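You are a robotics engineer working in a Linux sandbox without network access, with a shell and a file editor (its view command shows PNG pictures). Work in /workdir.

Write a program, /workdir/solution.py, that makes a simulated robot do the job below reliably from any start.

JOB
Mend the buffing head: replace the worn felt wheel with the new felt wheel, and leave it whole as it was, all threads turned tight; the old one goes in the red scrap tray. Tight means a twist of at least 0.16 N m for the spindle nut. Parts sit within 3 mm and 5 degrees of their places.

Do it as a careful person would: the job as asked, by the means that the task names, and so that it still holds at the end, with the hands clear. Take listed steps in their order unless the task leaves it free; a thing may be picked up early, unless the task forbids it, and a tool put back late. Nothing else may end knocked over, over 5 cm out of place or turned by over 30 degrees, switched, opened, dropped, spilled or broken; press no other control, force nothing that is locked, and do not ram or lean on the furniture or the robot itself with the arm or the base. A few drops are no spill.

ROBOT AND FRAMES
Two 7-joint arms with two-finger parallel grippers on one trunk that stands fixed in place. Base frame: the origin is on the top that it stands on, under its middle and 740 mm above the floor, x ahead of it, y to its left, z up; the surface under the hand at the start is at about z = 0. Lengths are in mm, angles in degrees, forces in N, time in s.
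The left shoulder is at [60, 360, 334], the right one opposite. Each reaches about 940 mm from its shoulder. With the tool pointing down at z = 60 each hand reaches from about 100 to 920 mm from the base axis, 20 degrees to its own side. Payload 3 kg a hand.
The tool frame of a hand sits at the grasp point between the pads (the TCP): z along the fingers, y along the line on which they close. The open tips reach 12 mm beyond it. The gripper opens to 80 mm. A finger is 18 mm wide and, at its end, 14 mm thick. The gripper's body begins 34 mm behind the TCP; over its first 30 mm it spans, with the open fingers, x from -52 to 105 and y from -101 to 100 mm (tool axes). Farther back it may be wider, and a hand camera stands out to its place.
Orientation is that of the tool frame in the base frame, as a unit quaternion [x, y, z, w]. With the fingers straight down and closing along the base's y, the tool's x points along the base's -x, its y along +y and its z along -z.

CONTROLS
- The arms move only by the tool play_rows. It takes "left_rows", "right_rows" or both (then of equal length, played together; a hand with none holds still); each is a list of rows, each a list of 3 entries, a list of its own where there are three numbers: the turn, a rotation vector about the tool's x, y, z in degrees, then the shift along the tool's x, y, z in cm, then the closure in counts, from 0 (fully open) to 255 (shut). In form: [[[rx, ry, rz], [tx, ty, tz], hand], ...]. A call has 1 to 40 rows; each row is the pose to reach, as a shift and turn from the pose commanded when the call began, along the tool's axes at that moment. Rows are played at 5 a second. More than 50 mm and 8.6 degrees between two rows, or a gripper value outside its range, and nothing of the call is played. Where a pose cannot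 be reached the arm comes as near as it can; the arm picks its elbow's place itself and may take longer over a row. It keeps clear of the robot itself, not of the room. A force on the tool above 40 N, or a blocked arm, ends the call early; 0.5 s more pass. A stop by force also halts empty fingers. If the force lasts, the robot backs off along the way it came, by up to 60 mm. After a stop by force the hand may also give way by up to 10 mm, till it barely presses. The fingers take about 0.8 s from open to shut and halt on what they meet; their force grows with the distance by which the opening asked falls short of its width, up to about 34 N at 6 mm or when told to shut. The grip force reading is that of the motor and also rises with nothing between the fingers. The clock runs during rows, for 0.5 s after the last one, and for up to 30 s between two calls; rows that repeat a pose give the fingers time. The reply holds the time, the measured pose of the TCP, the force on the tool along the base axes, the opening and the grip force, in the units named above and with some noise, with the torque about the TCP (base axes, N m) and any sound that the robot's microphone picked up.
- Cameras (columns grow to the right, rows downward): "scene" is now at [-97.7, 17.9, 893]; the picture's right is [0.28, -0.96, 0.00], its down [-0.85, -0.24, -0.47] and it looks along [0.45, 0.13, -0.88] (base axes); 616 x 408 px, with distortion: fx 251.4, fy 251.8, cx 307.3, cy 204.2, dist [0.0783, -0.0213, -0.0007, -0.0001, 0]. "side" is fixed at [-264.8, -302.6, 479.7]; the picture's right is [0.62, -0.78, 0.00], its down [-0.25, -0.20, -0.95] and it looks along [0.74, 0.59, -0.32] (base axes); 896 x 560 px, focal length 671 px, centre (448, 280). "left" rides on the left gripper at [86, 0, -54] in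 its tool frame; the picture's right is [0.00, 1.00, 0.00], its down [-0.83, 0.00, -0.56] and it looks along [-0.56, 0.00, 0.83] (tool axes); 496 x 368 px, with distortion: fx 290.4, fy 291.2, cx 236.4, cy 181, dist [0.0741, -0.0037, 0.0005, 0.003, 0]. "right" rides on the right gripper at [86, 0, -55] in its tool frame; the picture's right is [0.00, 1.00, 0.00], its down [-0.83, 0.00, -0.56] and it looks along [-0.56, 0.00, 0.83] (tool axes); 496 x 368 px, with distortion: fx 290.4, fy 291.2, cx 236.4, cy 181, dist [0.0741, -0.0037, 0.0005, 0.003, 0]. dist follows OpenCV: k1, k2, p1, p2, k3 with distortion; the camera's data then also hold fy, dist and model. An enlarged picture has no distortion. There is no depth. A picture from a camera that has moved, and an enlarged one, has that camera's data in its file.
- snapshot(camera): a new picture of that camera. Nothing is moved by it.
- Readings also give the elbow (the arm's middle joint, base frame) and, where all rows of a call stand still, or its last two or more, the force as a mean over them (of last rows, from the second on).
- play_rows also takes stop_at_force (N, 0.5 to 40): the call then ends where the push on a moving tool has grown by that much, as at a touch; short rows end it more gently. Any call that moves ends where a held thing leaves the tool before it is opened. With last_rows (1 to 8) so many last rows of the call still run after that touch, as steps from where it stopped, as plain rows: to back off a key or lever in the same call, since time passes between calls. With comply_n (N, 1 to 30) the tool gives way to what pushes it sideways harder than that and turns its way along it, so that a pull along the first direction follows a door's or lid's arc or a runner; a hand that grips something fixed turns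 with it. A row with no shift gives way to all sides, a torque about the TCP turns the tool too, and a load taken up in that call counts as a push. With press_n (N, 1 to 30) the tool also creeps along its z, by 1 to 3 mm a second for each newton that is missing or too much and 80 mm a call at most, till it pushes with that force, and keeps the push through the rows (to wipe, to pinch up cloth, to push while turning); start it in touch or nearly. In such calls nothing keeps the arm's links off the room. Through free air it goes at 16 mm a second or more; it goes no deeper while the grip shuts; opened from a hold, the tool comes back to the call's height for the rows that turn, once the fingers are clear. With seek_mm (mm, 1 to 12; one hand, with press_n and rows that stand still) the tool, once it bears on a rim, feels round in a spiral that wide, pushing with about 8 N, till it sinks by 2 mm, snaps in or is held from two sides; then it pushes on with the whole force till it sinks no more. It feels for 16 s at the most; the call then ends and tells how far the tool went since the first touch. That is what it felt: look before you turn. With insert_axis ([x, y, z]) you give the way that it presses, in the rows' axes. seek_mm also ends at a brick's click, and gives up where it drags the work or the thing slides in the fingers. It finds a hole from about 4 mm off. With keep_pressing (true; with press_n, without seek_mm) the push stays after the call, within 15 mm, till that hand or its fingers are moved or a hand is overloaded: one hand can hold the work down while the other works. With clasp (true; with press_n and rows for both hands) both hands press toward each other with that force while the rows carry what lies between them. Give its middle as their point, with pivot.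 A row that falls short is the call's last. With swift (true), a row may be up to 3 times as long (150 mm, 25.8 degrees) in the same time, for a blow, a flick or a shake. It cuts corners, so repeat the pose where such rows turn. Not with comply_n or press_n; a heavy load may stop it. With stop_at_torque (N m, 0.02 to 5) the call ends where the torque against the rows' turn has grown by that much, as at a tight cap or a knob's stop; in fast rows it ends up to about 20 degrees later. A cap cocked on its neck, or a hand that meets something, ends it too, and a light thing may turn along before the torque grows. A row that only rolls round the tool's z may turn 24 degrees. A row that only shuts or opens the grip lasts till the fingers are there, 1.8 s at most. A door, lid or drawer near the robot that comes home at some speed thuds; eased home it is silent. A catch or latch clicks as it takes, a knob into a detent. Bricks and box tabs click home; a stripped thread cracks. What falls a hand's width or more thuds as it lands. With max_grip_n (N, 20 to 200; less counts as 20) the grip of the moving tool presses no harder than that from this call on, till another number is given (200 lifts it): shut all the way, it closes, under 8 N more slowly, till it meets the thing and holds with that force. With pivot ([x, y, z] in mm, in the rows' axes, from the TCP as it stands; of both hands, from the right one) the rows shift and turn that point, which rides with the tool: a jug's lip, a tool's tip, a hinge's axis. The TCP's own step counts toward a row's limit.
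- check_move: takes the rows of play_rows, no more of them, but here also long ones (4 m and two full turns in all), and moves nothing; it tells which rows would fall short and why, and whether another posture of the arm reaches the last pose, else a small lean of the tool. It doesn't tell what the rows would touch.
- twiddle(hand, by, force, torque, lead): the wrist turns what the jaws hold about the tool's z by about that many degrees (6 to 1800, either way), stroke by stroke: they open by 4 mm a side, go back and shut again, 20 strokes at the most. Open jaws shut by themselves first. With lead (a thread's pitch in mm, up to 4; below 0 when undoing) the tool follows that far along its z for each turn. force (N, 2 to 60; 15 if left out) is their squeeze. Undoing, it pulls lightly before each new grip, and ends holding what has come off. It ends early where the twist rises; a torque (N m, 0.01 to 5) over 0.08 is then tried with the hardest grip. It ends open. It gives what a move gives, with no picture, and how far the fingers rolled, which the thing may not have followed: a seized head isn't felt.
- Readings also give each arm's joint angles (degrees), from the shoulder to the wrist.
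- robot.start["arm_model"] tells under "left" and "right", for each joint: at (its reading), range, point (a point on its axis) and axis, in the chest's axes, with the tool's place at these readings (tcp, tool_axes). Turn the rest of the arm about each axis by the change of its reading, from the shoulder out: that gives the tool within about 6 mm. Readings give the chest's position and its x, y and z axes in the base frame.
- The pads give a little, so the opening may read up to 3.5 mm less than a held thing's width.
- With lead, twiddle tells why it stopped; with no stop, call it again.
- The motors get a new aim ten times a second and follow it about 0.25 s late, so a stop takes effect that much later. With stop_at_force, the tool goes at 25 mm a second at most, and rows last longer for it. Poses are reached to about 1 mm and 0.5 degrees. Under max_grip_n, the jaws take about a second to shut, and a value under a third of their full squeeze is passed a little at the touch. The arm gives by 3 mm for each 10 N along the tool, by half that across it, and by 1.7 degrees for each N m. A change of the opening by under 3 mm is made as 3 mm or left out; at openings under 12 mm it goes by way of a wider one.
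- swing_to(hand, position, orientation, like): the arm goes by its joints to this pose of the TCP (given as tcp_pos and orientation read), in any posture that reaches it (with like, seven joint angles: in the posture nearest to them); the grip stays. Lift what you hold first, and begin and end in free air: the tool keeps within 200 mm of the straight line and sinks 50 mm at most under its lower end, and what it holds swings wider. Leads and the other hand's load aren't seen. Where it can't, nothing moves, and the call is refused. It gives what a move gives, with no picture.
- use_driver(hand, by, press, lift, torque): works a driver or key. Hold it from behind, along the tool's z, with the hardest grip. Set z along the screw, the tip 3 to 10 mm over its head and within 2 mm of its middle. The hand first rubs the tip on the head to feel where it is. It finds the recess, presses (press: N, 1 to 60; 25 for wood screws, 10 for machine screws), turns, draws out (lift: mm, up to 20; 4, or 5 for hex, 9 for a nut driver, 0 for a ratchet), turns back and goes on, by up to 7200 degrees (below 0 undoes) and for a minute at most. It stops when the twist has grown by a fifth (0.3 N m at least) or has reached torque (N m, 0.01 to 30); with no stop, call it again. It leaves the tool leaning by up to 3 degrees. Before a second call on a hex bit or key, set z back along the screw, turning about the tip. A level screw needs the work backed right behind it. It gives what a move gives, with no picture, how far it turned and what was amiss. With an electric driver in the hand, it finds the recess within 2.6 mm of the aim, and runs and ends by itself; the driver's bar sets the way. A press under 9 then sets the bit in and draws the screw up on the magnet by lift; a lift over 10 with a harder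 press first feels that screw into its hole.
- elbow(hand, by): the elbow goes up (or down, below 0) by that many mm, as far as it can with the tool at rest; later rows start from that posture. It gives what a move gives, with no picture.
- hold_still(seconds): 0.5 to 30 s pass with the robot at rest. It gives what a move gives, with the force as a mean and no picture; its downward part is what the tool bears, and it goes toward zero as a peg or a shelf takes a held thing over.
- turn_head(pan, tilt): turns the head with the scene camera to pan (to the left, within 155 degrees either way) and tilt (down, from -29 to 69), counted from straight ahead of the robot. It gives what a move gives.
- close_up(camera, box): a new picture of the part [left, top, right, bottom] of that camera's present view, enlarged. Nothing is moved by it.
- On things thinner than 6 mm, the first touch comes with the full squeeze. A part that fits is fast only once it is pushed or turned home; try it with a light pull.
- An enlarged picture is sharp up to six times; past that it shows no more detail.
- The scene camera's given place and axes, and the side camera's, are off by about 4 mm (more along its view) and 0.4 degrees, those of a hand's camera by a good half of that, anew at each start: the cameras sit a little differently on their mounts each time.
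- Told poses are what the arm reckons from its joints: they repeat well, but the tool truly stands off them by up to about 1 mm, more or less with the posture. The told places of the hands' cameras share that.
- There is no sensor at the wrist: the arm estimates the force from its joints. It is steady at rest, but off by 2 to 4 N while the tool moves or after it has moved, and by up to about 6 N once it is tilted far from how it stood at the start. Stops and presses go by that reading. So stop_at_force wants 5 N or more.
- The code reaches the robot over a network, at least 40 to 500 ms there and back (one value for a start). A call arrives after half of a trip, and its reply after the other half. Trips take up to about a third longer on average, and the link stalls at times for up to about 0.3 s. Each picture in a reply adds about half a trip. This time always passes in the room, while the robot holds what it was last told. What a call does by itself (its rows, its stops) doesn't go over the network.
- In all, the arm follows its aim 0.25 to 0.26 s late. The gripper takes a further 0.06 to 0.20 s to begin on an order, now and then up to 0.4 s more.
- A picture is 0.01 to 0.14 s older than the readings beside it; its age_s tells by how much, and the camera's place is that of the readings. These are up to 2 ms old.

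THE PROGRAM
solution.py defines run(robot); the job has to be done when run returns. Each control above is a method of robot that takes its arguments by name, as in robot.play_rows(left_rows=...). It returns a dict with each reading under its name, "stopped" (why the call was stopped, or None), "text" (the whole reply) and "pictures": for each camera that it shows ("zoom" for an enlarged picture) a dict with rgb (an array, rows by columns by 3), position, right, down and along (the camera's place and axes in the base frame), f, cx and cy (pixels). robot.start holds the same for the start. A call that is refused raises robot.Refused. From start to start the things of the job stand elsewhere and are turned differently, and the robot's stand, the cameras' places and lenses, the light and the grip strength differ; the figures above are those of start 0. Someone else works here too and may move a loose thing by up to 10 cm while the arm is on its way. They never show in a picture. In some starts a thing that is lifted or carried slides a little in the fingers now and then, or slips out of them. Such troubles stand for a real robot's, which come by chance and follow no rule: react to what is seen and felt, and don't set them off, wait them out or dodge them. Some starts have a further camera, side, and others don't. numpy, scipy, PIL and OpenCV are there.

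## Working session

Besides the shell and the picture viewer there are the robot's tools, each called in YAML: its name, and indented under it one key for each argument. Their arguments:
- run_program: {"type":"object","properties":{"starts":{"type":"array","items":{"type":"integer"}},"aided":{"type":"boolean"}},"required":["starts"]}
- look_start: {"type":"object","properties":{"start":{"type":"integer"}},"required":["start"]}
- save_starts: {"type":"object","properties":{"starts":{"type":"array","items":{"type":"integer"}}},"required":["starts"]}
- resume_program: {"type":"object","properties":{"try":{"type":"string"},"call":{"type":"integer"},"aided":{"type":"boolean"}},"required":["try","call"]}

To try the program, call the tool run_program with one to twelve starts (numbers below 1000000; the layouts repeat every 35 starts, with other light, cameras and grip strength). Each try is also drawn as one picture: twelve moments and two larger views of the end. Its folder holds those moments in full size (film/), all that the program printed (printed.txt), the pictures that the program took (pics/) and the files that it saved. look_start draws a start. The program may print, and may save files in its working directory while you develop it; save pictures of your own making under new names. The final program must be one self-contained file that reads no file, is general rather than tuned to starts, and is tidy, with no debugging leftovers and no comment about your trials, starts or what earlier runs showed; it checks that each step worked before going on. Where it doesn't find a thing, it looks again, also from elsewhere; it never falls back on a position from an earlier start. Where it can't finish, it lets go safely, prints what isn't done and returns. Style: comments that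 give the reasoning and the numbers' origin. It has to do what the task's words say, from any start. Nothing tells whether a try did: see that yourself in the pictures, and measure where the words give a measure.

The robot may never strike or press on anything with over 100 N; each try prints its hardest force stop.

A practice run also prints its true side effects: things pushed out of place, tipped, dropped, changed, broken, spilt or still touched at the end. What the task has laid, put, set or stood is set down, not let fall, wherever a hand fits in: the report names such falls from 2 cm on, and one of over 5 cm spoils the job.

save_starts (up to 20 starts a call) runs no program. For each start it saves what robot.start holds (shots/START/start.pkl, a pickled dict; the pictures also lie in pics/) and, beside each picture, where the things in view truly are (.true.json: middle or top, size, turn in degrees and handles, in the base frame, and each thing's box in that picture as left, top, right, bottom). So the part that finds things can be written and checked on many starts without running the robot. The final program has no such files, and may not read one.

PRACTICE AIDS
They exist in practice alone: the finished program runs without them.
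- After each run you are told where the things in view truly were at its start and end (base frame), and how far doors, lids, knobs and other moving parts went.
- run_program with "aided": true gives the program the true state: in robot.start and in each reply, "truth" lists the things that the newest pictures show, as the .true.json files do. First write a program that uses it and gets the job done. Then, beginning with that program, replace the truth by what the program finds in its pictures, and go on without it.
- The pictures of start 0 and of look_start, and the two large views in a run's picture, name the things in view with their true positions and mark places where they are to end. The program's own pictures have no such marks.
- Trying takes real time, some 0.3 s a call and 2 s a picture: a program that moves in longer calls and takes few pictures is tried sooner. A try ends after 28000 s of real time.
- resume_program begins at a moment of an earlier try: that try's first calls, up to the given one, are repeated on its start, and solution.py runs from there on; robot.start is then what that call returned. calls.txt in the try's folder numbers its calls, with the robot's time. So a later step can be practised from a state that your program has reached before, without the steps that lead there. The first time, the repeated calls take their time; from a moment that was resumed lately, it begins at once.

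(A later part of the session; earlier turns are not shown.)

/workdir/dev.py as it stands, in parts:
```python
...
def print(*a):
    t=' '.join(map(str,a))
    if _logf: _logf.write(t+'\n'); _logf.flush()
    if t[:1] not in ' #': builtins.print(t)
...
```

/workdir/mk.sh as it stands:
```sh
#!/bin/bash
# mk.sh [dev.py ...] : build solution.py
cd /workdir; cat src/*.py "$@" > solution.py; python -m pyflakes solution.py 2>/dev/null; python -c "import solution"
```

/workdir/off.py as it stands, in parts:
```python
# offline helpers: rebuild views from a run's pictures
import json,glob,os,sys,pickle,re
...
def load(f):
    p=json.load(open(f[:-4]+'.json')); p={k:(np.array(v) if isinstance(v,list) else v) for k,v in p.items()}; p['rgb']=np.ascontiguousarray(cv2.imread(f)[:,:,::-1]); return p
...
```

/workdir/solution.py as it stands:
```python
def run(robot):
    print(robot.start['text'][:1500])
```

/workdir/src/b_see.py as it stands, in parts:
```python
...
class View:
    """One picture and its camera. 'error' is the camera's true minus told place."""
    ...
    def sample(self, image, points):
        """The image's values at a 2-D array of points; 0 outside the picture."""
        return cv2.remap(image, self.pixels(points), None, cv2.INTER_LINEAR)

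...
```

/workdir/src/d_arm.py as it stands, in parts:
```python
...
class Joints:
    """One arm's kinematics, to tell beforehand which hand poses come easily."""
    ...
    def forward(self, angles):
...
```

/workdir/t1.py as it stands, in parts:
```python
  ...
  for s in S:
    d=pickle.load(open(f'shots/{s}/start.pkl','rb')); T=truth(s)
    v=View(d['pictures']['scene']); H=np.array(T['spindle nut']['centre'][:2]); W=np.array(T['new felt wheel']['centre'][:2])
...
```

View /workdir/v/w.png

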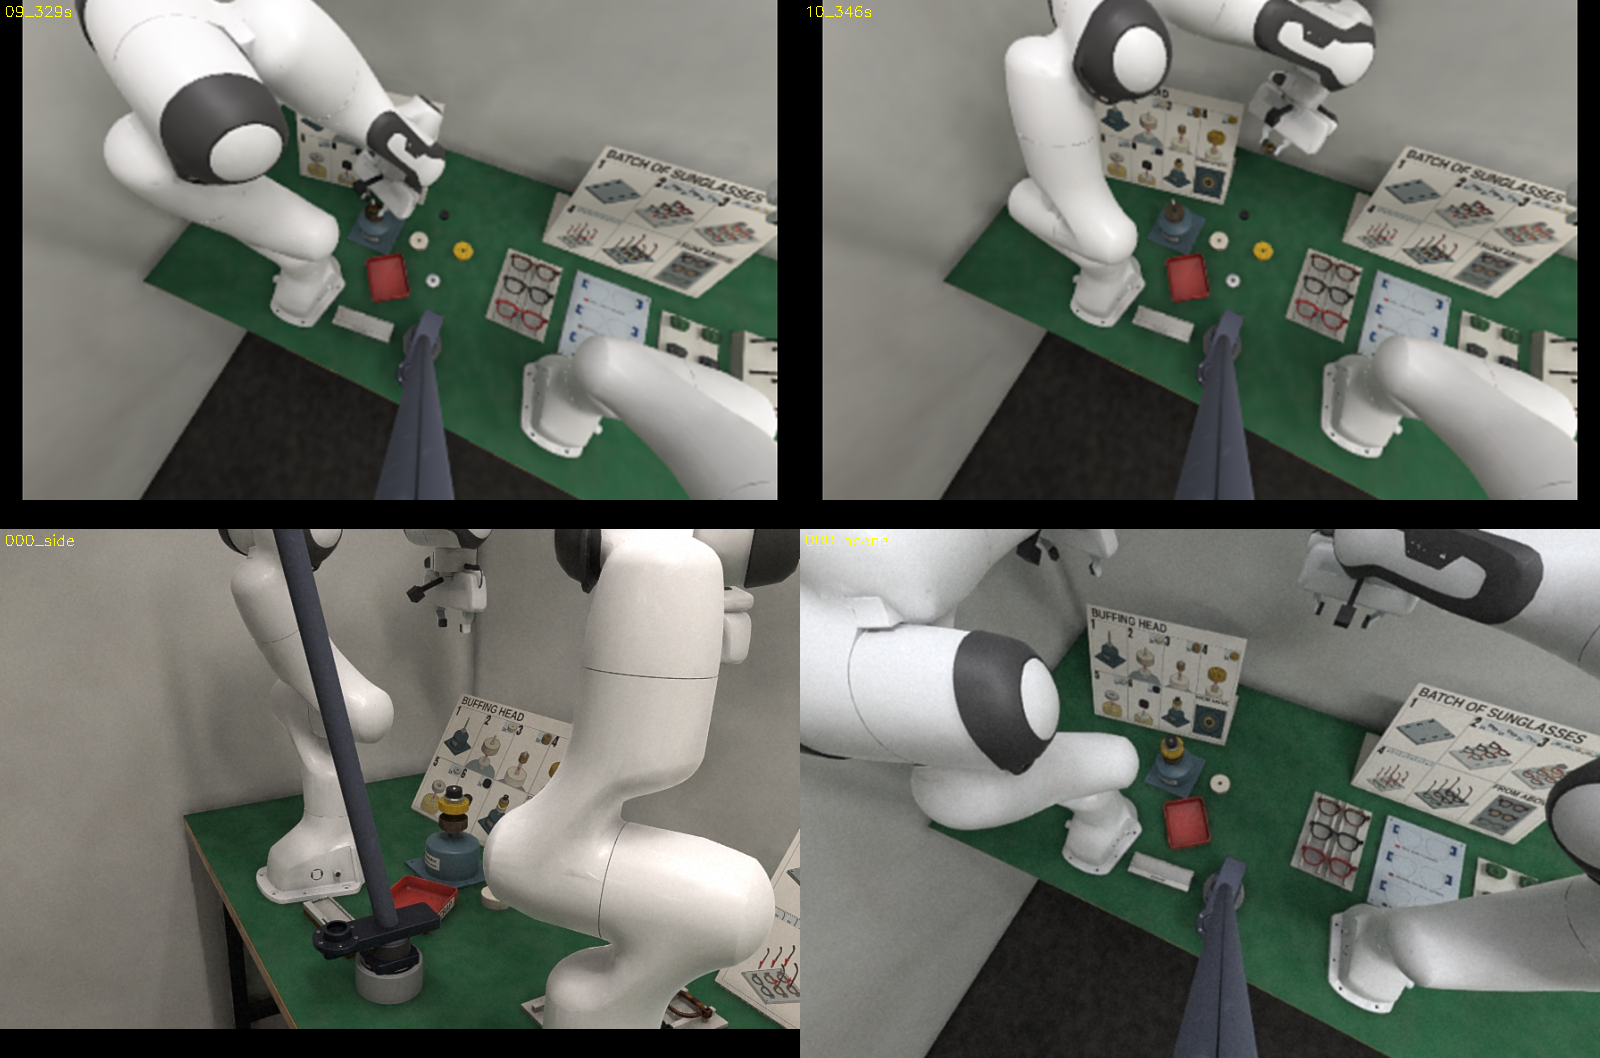

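```bash
cd /workdir && ./mk.sh && cat t14.py | head -40 && cat > t24.py <<'EOF'
from off import *
st=pickle.load(open('shots/17/start.pkl','rb'))
J=Joints(st,'left')
tcp,tool,pts,axes=J.forward(np.array([[2.5, 22.1, 33.7, 102.8, -2.2, 96.6, 17.6]]))
print(tcp.round(1)); print(pts.round(1)); print(axes.round(2)); print('tool-frame', ((pts[0]-tcp[0])@tool[0]).round(0))
ims=[]
for s in (17,0,21):
    st=pickle.load(open(f'shots/{s}/start.pkl','rb'))
    v=View(st['pictures']['scene'])
    G=np.moveaxis(np.mgrid[-200:900:2.,-900:1000:2.],0,-1)
    im=v.sample(v.rgb,np.dstack([G,np.zeros(G.shape[:2])])).astype(np.uint8)[::-1,::-1,::-1].copy()
    for x in range(0,900,100): cv2.line(im,(0,(900-x)//2),(20,(900-x)//2),(0,255,255)); cv2.putText(im,str(x),(22,(900-x)//2+4),0,.4,(0,255,255))
    for y in range(-800,1000,200): cv2.line(im,((1000-y)//2,0),((1000-y)//2,15),(0,255,255)); cv2.putText(im,str(y),((1000-y)//2-10,28),0,.4,(0,255,255))
    ims.append(im)
cv2.imwrite('v/top.png',np.vstack(ims))
EOF
python t24.py
```

```text
# offline: which fallen places near the head have a grip / a drag, by the planner
from off import *
from multiprocessing import Pool
cv2.setNumThreads(1)
def mkjob(run):
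    n=int(run.split('start')[1]); st=pickle.load(open(f'shots/{n%35}/start.pkl','rb'))
    class R: start=st
    job=Job(R); b=job.bench; b.loose[NEW]=None
    fs=[f for f in sorted(glob.glob(run+'/pics/0[0-3][0-9]_*.png')) if 'side' not in f and 'zoom' not in f]
    sc=View(load(run+'/pics/000_scene.png')); b.head=np.array([365.,210]); b.update(sc)
    o=Off(run,n%35)
    for f in [f for f in fs if '/000_' not in f][:5]:
        name=os.path.basename(f)[:-4]; b.update(o.view(name,name[4:],80)[1])
    b.fit_foot(); return job
if __name__=='__main__':
  def one(run):
    job=mkjob(run); b=job.bench; res={}
    pts=np.array([[*(b.head+[x,y]),0] for x in range(-160,161,16) for y in range(-160,161,16)],float)
    hs=b.heights(None)
    for P in (COLLAR,WORN):
        ok=[b.base_under(p) for p in pts if np.linalg.norm(p[:2]-b.head)<170 and hs[distance_map(p)<P.radius].max()<=8 and not b.in_tray(p)]
        ok=np.array(ok)
        for side in job.arms:
            for lean in (-25,-15,0,20,38,45):
                m=np.full(len(ok),-np.inf)
                for z in (0,8):
                    i=ok[:,2]==z
                    if i.any(): m[i]=job.rate(side,lean,P.opening,ok[i],P)[1].max(1)
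                res[P.name,side,lean]=m>-np.inf
        res[P.name]=ok-at_height(b.head,0)
    return res
  runs=sorted(glob.glob('runs/019_*'))
  R=Pool(2).map(one,runs); pickle.dump(R,open('v/t14.pkl','wb'))
  for P in (COLLAR,WORN):
    for L in ([0],[20],[38],[45],[-15],[-25],[0,20,38],[0,20,45],[0,45,-25],[0,20,45,-25],[0,20,38,45,-15,-25]):
        print(P.name,L,np.mean(np.concatenate([np.any([r[P.name,s,l] for s in('left','right') for l in L],0) for r in R])).round(2))
  ims=[]
  for P in (COLLAR,WORN):
    for r in R[:6]:
        im=np.zeros((220,220,3),np.uint8); a=np.any([r[P.name,s,l] for s in('left','right') for l in (0,20,45)],0); c=np.any([r[P.name,s,l] for s in('left','right') for l in (-25,-15)],0)
[[462.6  77.4 259.7]]
[[[ 60.2 360.  334. ]
  [ 60.2 360.  334. ]
  [179.  354.8 626.8]
  [240.5 306.3 601. ]
  [531.6  75.5 473.7]
  [531.6  75.5 473.7]
  [520.7  53.3 337.4]]]
[[[ 0.    0.   -1.  ]
  [ 0.04  1.   -0.  ]
  [-0.38  0.02 -0.93]
  [ 0.55  0.81 -0.21]
  [-0.64  0.57  0.51]
  [ 0.57  0.8  -0.18]
  [ 0.58 -0.24  0.78]]]
tool-frame [[ 417.  116.  244.]
 [ 417.  116.  244.]
 [ 514.  159.  -54.]
 [ 439.  136.  -81.]
 [  84.   27. -207.]
 [  84.   27. -207.]
 [   0.    0. -100.]]
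```

View /workdir/v/top.png

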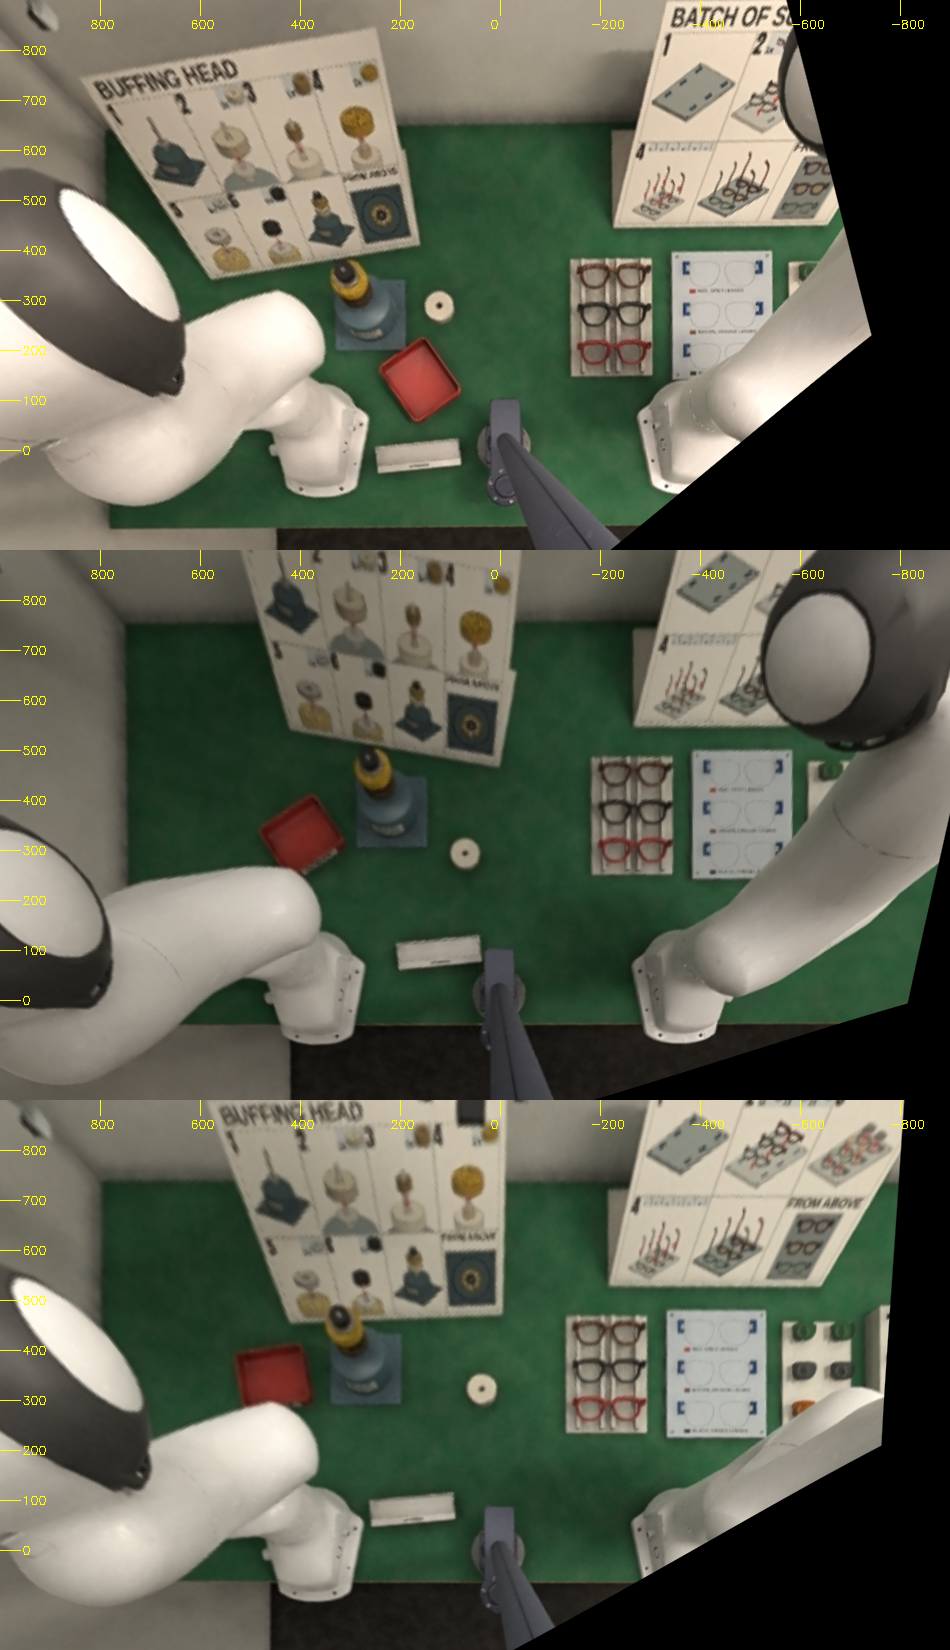

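```bash
cd /workdir && wc -l src/*.py && cat src/a_head.py && cat src/c_bench.py
```

```text
  127 src/a_head.py
  333 src/b_see.py
  138 src/c_bench.py
  186 src/d_arm.py
  646 src/e_job.py
 1430 total
"""Mend the buffing head.

The spindle carries, from the top: nut, flange, mop, collar and the worn wheel.
The first four are parked on free bench, the worn wheel goes into the red tray,
the new wheel takes its place and the rest go back in reverse order.

The hand cameras do all the measuring: colour finds a thing, and a fit of its circular
edges places it. A height map of the bench tells from which side a hand can come.
Every step starts by looking for its part and ends with a check, so a step that goes
wrong (a slip, a thing moved by someone) is simply begun again.

Lengths are in mm, angles in degrees, forces in N, all in the base frame.
"""
import contextlib
import itertools
from dataclasses import dataclass
from typing import NamedTuple

import cv2
import numpy as np
from scipy.optimize import minimize
from scipy.spatial.transform import Rotation

UP = np.array([0.0, 0.0, 1.0])


class Stuck(Exception):
    """A step can't be done; the text says why."""


# ------------------------------------------------------------ the job's things

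@dataclass(frozen=True)
class Part:
    """A chamfered ring that goes on the spindle. The sizes are measured on the parts."""
    name: str
    colour: str
    radius: float
    height: float
    chamfer: float
    bore: float          # radius of the hole
    bore_chamfer: float
    seat: float          # height of its underside when it is home on the spindle
    side: str            # the hand that takes it off and puts it on
    lean: float          # that hand's lean from the vertical

    @property
    def opening(self):
        """Of the jaws, to come down round it."""
        return 2 * self.radius + 20

    @property
    def slack(self):
        """How far over its seat it may be measured and still count as home.

        Only the shaft's shoulder could hold it up; under that it slides freely.
        """
        return np.clip((SHOULDER - self.seat) / 2, 3, 8)


# The palm begins 34 behind the TCP, so an upright hand would land on the spindle
# before it reached the collar or a wheel. Leaning by 38, it passes with 6 to spare.
LEAN = 38.0
NUT = Part("spindle nut", "black", 15.8, 15, 0.9, 4.2, 1.1, 162, "right", 0)
FLANGE = Part("clamping flange", "steel", 20, 9.5, 1.1, 5.25, 1.0, 152, "right", 0)
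MOP = Part("cotton mop", "yellow", 28.8, 18, 1.2, 5.25, 1.5, 134, "right", 0)
COLLAR = Part("spacer collar", "brass", 12, 16, 0.8, 5.25, 1.0, 118, "left", LEAN)
WORN = Part("worn felt wheel", "brown", 28, 20, 1.0, 5.25, 1.5, 98, "left", LEAN)
NEW = Part("new felt wheel", "cream", 28, 20, 1.0, 5.25, 1.5, 98, "left", LEAN)

TIP = 177.5       # height of the spindle's tip
SHOULDER = 157.0  # where its thread ends and the 10 mm shaft begins
PITCH = 1.25      # the thread is M8
# The head as upright cylinders (radius, top). The first encloses its square foot.
FOOT, HOUSING, STACK = (99, 8), (54, 78), (30, TIP)
TRAY_SIZE = np.array([130.0, 110.0])
TRAY_RIM, TRAY_FLOOR = 30.0, 4.0


# -------------------------------------------------------------------- geometry

def heading(yaw):
    """Level unit vector(s) at this angle from the base's x."""
    yaw = np.radians(yaw)
    return np.stack([np.cos(yaw), np.sin(yaw), 0 * yaw], -1)


def at_height(point, z):
    return np.array([point[0], point[1], z], float)


def attitude(yaw, lean):
    """Tool axes for fingers that point down and close along a level line.

    The hand leans toward heading(yaw). Its camera is on the opposite side, so a
    lean raises it, and at about 35 it looks straight down.
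    """
    angles = np.stack(np.broadcast_arrays(yaw, np.add(lean, 180.0)), -1)
    return Rotation.from_euler("ZY", angles, degrees=True).as_matrix()


def circle(radius, z=0.0, count=24):
    return radius * heading(np.arange(count) * 360.0 / count) + z * UP


def cylinder(base, radius, height):
    return base + np.vstack([circle(radius), circle(radius, height)])


def block(xs, ys, zs):
    return np.array(list(itertools.product(xs, ys, zs)), float)


def finger_outlines(opening):
    """Both fingers in the tool frame: the pad, then the shank that slopes outward."""
    y = opening / 2
    pad = block((-9, 9), (y, y + 7, y + 14), (12, -5))
    shank = block((-9, 9), (y + 26,), (-25, -34))
    finger = np.vstack([pad, shank])
    return finger, finger * [1, -1, 1]


# The rest of the hand in the tool frame: palm, plug box, camera and wrist flange.
HAND_BODY = np.vstack([block((-20, 20), np.linspace(-102, 102, 13), (-34, -70, -105)),
                       block((-52, -36), (-25, 0, 25), (-45, -65, -85)),
                       block((78, 95, 112), (-13, 13), (-42, -80)),
                       circle(45, -105, 12), circle(45, -150, 12)])


# --------------------------------------------------------------- the bench map

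class Bench:
    """What is known to stand where, and which of the bench is bare mat."""

    def __init__(self):
        self.free = np.zeros(GRID.shape[:2], bool)  # cells that were bare when last seen
        self.once_free = self.free.copy()           # that were bare at any time
        self.foot = self.free.copy()                # that lie under the head's foot
        self.head = None   # xy of the spindle
        self.tray = None   # xy and turn of the scrap tray
        self.loose = {}    # parts lying about: the middle of the underside, if known

    def placed(self):
        return [(part, base) for part, base in self.loose.items() if base is not None]

    def tray_corners(self):
        xy, turn = self.tray
        return cv2.boxPoints((tuple(xy), tuple(TRAY_SIZE), turn))

    def tray_outline(self):
        """The corners as a polygon to draw on the grid."""
        return np.column_stack(cell_of(self.tray_corners())[::-1]).astype(np.int32)

    def tray_points(self, along, across, z):
        xy, turn = self.tray
        axes = np.array([heading(turn), heading(turn + 90), UP])
        return at_height(xy, 0) + block(along, across, (z,)) @ axes

    def in_tray(self, point):
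        return self.tray is not None and cv2.pointPolygonTest(
            self.tray_corners(), tuple(map(float, point[:2])), True) > 10

    def base_under(self, point):
        """The point on the tray's floor, the head's foot or the mat that lies under this one."""
        if self.in_tray(point):
            return at_height(point, TRAY_FLOOR)
        return at_height(point, FOOT[1] if self.foot[cell_of(point)] else 0)

    def fit_foot(self):
        """The head's square foot is turned whichever way leaves the most bare mat outside it."""
        sides = [heading([turn, turn + 90])[:, :2] for turn in range(0, 90, 5)]
        squares = (np.abs((GRID - self.head) @ each.T).max(-1) < FOOT[0] / 2 ** 0.5 + 1
                   for each in sides)
        self.foot = min(squares, key=lambda square: (square & self.once_free).sum())

    def beside_head(self):
        """The cells where a part that shows is loose, and not on the spindle."""
        return self.head is None or distance_map(self.head) > HOUSING[0]

    def update(self, view):
        """Take in a new picture. Loose things may have been moved since the last one."""
        self.update_tray(view)
        for part in self.loose:
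            self.update_part(view, part)

        solids = [cylinder(base, part.radius, part.height) for part, base in self.placed()]
        if self.head is not None:
            solids += [cylinder(at_height(self.head, 0), *shape) for shape in (HOUSING, STACK)]
        if self.tray is not None:
            solids.append(np.array([at_height(corner, z) for corner in self.tray_corners()
                                    for z in (0, TRAY_RIM)]))
        # Bench that is hidden by a known thing keeps what earlier pictures told of it.
        in_sight = view.from_above(view.clear * (1 - view.silhouette(solids)), 0) > 0.99
        mat = view.from_above(view.mask(["mat"]) * view.clear, 0) > 0.5
        self.free = mat | (self.free & ~in_sight)
        self.once_free |= mat

    def update_tray(self, view):
        if self.tray is not None:
            inner = self.tray_points(np.linspace(-50, 50, 8), np.linspace(-40, 40, 6), TRAY_RIM / 2)
            if view.share_at(["mat"], inner[None])[0] > 0.1:
                self.tray = None  # it has been moved
        # A patch that is cut off at one end can pass for the tray turned by 90,
        # so only a close match replaces what is known.
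        xy, turn, error = find_tray(view)
        if error < (14 if self.tray is None else 7):
            self.tray = xy, turn

    def update_part(self, view, part):
        old = self.loose[part]
        xy, match = find_part(view, part, self.beside_head())
        # Corners of other things match by up to two thirds; where it lay before, less will do.
        if match > (0.6 if old is not None and np.linalg.norm(xy - old[:2]) < 10 else 0.75):
            self.loose[part] = self.base_under(xy)
        elif old is not None and view.share(GROUND, 0, 0, part.radius)[cell_of(old)] > 0.7:
            self.loose[part] = None

    def stray(self, view, part, allowed):
        """How a fallen part lies. It can only be on mat, on the head's foot or in the tray."""
        view.clear *= 1 - view.silhouette([cylinder(at_height(self.head, 0), *STACK)])
        ground = (self.once_free | (distance_map(self.head) < FOOT[0])).astype(np.uint8)
        for other, base in self.placed():
            ground |= distance_map(base) < other.radius + 10
        if self.tray is not None:
            cv2.fillConvexPoly(ground, self.tray_outline(), 1)
        return find_stray(view, part, allowed * ground * self.beside_head(), self.head)

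    def heights(self, without):
        """Height of what stands on each cell, leaving out one part or the STACK."""
        known = FOOT[1] * self.foot.astype(np.float32)
        explained = self.free | (cv2.dilate(known, np.ones((7, 7))) > 0)
        rounds = [(part, base, part.radius, base[2] + part.height) for part, base in self.placed()]
        if self.head is not None:
            rounds += [(shape, self.head, *shape) for shape in (HOUSING, STACK)]
        for thing, xy, radius, top in rounds:
            distance = distance_map(xy)
            explained |= distance < radius + 8
            if thing is not without:
                known[distance < radius] = np.maximum(known[distance < radius], top)
        if self.tray is not None:
            outline = self.tray_outline()
            rim = cv2.polylines(np.zeros_like(known), [outline], True, TRAY_RIM, 2)
            known = np.maximum(known, rim)
            explained |= cv2.dilate(cv2.fillConvexPoly(rim, outline, 1), np.ones((9, 9))) > 0

        # Anything else is taken to rise like the leaflet, the tallest thing about:
        # at 70 degrees from its outline, up to 270.
        unknown = cv2.morphologyEx((~explained).astype(np.uint8), cv2.MORPH_OPEN, np.ones((3, 3)))
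        depth = CELL * cv2.distanceTransform(unknown, cv2.DIST_L2, 3)
        return np.maximum(known, unknown * np.minimum(20 + 2.75 * depth, 270))

    def room(self, without=None, floor=0):
        """A function that gives the least level distance from sets of points to things.

        A point passes over what ends 4 under its level, or isn't higher than 'floor'.
        """
        heights, levels = self.heights(without), np.arange(0, 300, 10)
        clear = [(heights <= max(level - 4, floor)).astype(np.uint8) for level in levels]
        gaps = np.array([cv2.distanceTransform(each, cv2.DIST_L2, 3) for each in clear])
        gaps = CELL * gaps.clip(0, 500)

        def least(points):
            level = np.clip(points[..., 2] // 10, 0, len(levels) - 1).astype(int)
            return gaps[(level, *cell_of(points))].min(-1)
        return least
```

```bash
cd /workdir && cat src/d_arm.py
```

```text
# -------------------------------------------------------------------- the arms

class Retry(Exception):
    """A step went wrong in a way that a fresh attempt can mend."""


class Joints:
    """One arm's kinematics, to tell beforehand which hand poses come easily."""

    def __init__(self, start, side):
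        model = start["arm_model"][side]
        chest, origin = np.array(start["chest axes"]), np.array(start["chest position"])
        self.at, self.limits = np.array(model["at"]), np.array(model["range"])
        self.points = np.array(model["point"]) @ chest + origin
        self.axes = np.array(model["axis"]) @ chest
        self.tcp = np.array(model["tcp"]) @ chest + origin
        self.tool = (np.array(model["tool_axes"]) @ chest).T
        self.shoulder = self.points[0]
        self.first_sense, self.last_sense = np.sign(self.axes[[0, 6], 2])

    def bearing(self, points):
        """Direction from the shoulder. With the last joint at 0 the hand's yaw equals it."""
        away = np.asarray(points) - self.shoulder
        return np.degrees(np.arctan2(away[..., 1], away[..., 0]))

    def yaw_at(self, points, last_joint):
        """The rough yaw for an angle of the last joint, not wrapped to one turn."""
        return self.bearing(points) + self.last_sense * last_joint

    def forward(self, angles):
        turn, shift = np.eye(3)[None], np.zeros((len(angles), 3))
        points, axes = [], []
        for point, axis, angle in zip(self.points, self.axes, (angles - self.at).T):
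            points.append(turn @ point + shift)
            turn = turn @ Rotation.from_rotvec(np.outer(angle, axis), degrees=True).as_matrix()
            axes.append(turn @ axis)
            shift = points[-1] - turn @ point
        return turn @ self.tcp + shift, turn @ self.tool, np.stack(points, 1), np.stack(axes, 1)

    def solve(self, tcps, yaws, lean):
        """For many poses: degrees left to the nearest joint limit (or minus the mm it falls short),
        and points along the forearm and wrist. The elbow is kept upright (joint 3 at 0)."""
        bearing, goal = self.bearing(tcps), attitude(yaws, lean)
        angles = np.tile([0.0, 15, 0, 130, 0, 40, 0], (len(tcps), 1))  # a reach to the bench
        angles[:, 0], angles[:, 6] = self.first_sense * bearing, self.last_sense * (yaws - bearing)
        for _ in range(25):  # damped least squares; 300 mm weigh as much as a radian
            tcp, tool, points, axes = self.forward(angles)
            miss = np.hstack([(tcps - tcp) / 300,
                              Rotation.from_matrix(goal @ tool.transpose(0, 2, 1)).as_rotvec()])
            slope = np.dstack([np.cross(axes, tcp[:, None] - points) / 300, axes])
            slope[:, 2] = 0
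            step = slope @ np.linalg.solve(slope.transpose(0, 2, 1) @ slope + 1e-3 * np.eye(6),
                                           miss[..., None])
            angles = np.clip(angles + np.degrees(step[..., 0]).clip(-20, 20), *self.limits.T)
        margin = np.minimum(angles - self.limits[:, 0], self.limits[:, 1] - angles).min(1)
        forearm = np.linspace(points[:, 3], points[:, 5], 6, axis=1)[:, 3:]
        return margin - 300 * np.linalg.norm(miss, axis=1), np.hstack([forearm, points[:, 6:]])


class Arm:
    """One arm with its hand and camera. A pose is the TCP, a yaw and a lean."""

    def __init__(self, robot, side):
        self.robot, self.side = robot, side
        self.joints = Joints(robot.start, side)
        self.closure = 0
        self.load = None  # the part in the jaws
        # Idle, it waits ahead of its shoulder and outward, about where it starts.
        shoulder = self.joints.shoulder
        self.rest = np.array([shoulder[0] + 330, shoulder[1] + np.sign(shoulder[1]) * 130, 400])
        self.read(robot.start)
        picture = robot.start["pictures"][side]
        self.camera_error = camera_error(picture, self.tcp, self.axes)
        # The part of the picture that shows a held part: 100 px are 37 mm there.
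        u, v = View(picture).pixels(self.tcp).astype(int).tolist()
        self.jaws_box = [u - 110, v - 105, u + 110, picture["rgb"].shape[0]]

    def read(self, reply):
        side = self.side
        self.tcp = np.array(reply[side + "_tcp_pos"])
        self.axes = Rotation.from_quat(reply[side + "_orientation"]).as_matrix()
        self.force = np.array(reply[side + "_force"])
        self.opening = reply[side + "_gripper_width"]
        self.angles = np.array(reply[side + "_joint angles"])
        self.lean = np.degrees(np.arctan2(self.axes[2, 0], -self.axes[2, 2]))
        # Yaw is counted on through whole turns, so that a move never winds the wrist
        # the short way round into its stop.
        yaw = np.degrees(np.arctan2(-self.axes[0, 1], self.axes[1, 1]))
        self.yaw = yaw + 360 * round((self.joints.yaw_at(self.tcp, self.angles[6]) - yaw) / 360)
        return reply

    def holds(self, part):
        """The pads give, so a held part reads up to 3.5 under its width."""
        return -4.5 < self.opening - 2 * part.radius < 1.5

    def play(self, rows, **stops):
        reply = self.read(self.robot.play_rows(**{self.side + "_rows": rows}, **stops))
        if self.load and not self.holds(self.load):
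            raise Retry("it has left the jaws")
        return reply

    def row(self, tcp, axes):
        """A pose as a row. Reckoned from the measured pose, it takes out the last move's error."""
        return [Rotation.from_matrix(self.axes.T @ axes).as_rotvec(degrees=True).tolist(),
                (self.axes.T @ (tcp - self.tcp) / 10).tolist(), self.closure]

    def move(self, tcp, yaw=None, lean=None, step=40.0, guard=None):
        """Go straight to a pose in rows of 'step' mm; True if it was reached.

        With a guard (N) the move is slow and ends at a touch.
        """
        start = np.array([self.yaw, self.lean])
        turn = np.array([0 if yaw is None else yaw - self.yaw,
                         0 if lean is None else lean - self.lean])
        shift = tcp - self.tcp
        roll = Rotation.from_matrix(attitude(*start).T @ self.axes).as_rotvec()
        count = int(max(np.linalg.norm(shift) / step,  # and a row may turn by 8.6 at most
                        (np.linalg.norm(turn) + np.degrees(np.linalg.norm(roll))) / 7)) + 1
        poses = [(self.tcp + done * shift, attitude(*(start + done * turn))
                  @ Rotation.from_rotvec((1 - done) * roll).as_matrix())
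                 for done in np.arange(1, count + 1) / count]
        for first in range(0, count, 40):  # a call takes 40 rows
            batch = poses[first:first + 40]
            reply = self.play([self.row(*pose) for pose in batch],
                              **({"stop_at_force": guard} if guard else {}))
            if (reply["stopped"] or np.linalg.norm(batch[-1][0] - self.tcp) > 8
                    or np.linalg.norm(batch[-1][1] - self.axes) > 0.06):  # 2.4 degrees
                return False
        return True

    def reaches(self, route):
        """Whether the arm can follow these poses without meeting a limit or the robot itself."""
        rows, last = [], np.array([*self.tcp, self.yaw, self.lean])
        for tcp, yaw, lean in route:
            poses = np.linspace(last, [*tcp, yaw, lean], 7)[1:]
            rows += [self.row(pose[:3], attitude(*pose[3:])) for pose in poses]
            last = poses[-1]
        for before, row in zip(rows, rows[1:]):  # a long row's turn has to be counted on past 180
            turn = np.array(row[0])
            if np.linalg.norm(turn - before[0]) > 180:
                row[0] = (turn * (1 - 360 / np.linalg.norm(turn))).tolist()
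        return "fall short" not in self.robot.check_move(**{self.side + "_rows": rows})["text"]

    def raise_elbow(self):
        """Long turns of the wrist swing the elbow out, where the plans don't expect it."""
        if abs(np.sin(np.radians(self.angles[1:3])).prod()) > 0.25:  # some 80 mm off upright
            self.read(self.robot.elbow(hand=self.side, by=400))

    def set_jaws(self, opening):
        self.closure = round(255 * (1 - min(opening, 80) / 80))
        self.load = None
        self.play([[[0, 0, 0], [0, 0, 0], self.closure]] * 2)

    def grip(self, part):
        self.set_jaws(0)
        if not self.holds(part):
            raise Retry(f"the jaws shut to {self.opening:.0f} mm, which isn't its width")
        self.load = part

    def release(self, part):
        self.set_jaws(2 * part.radius + 14)

    def twiddle(self, **turn):
        """Turn the nut. The jaws end open, or shut on it if it has come off."""
        reply = self.read(self.robot.twiddle(hand=self.side, force=30, **turn))
        self.closure = 255 if self.holds(NUT) else round(255 * (1 - self.opening / 80))
        return reply

    def view(self, picture):
        view = View(picture, self.axes @ self.camera_error)
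        view.clear -= view.silhouette(
            [self.tcp + finger @ self.axes.T for finger in finger_outlines(self.opening)])
        return view

    def snapshot(self):
        view = self.view(self.robot.snapshot(camera=self.side)["pictures"][self.side])
        if self.load:
            radius, height = self.load.radius, self.load.height
            held = cylinder(self.tcp - (height + 6) * UP, radius + 4, height + 10)
            view.clear *= 1 - view.silhouette([held])
        return view

    def close_up(self, box):
        return self.view(self.robot.close_up(camera=self.side, box=box)["pictures"]["zoom"])
```

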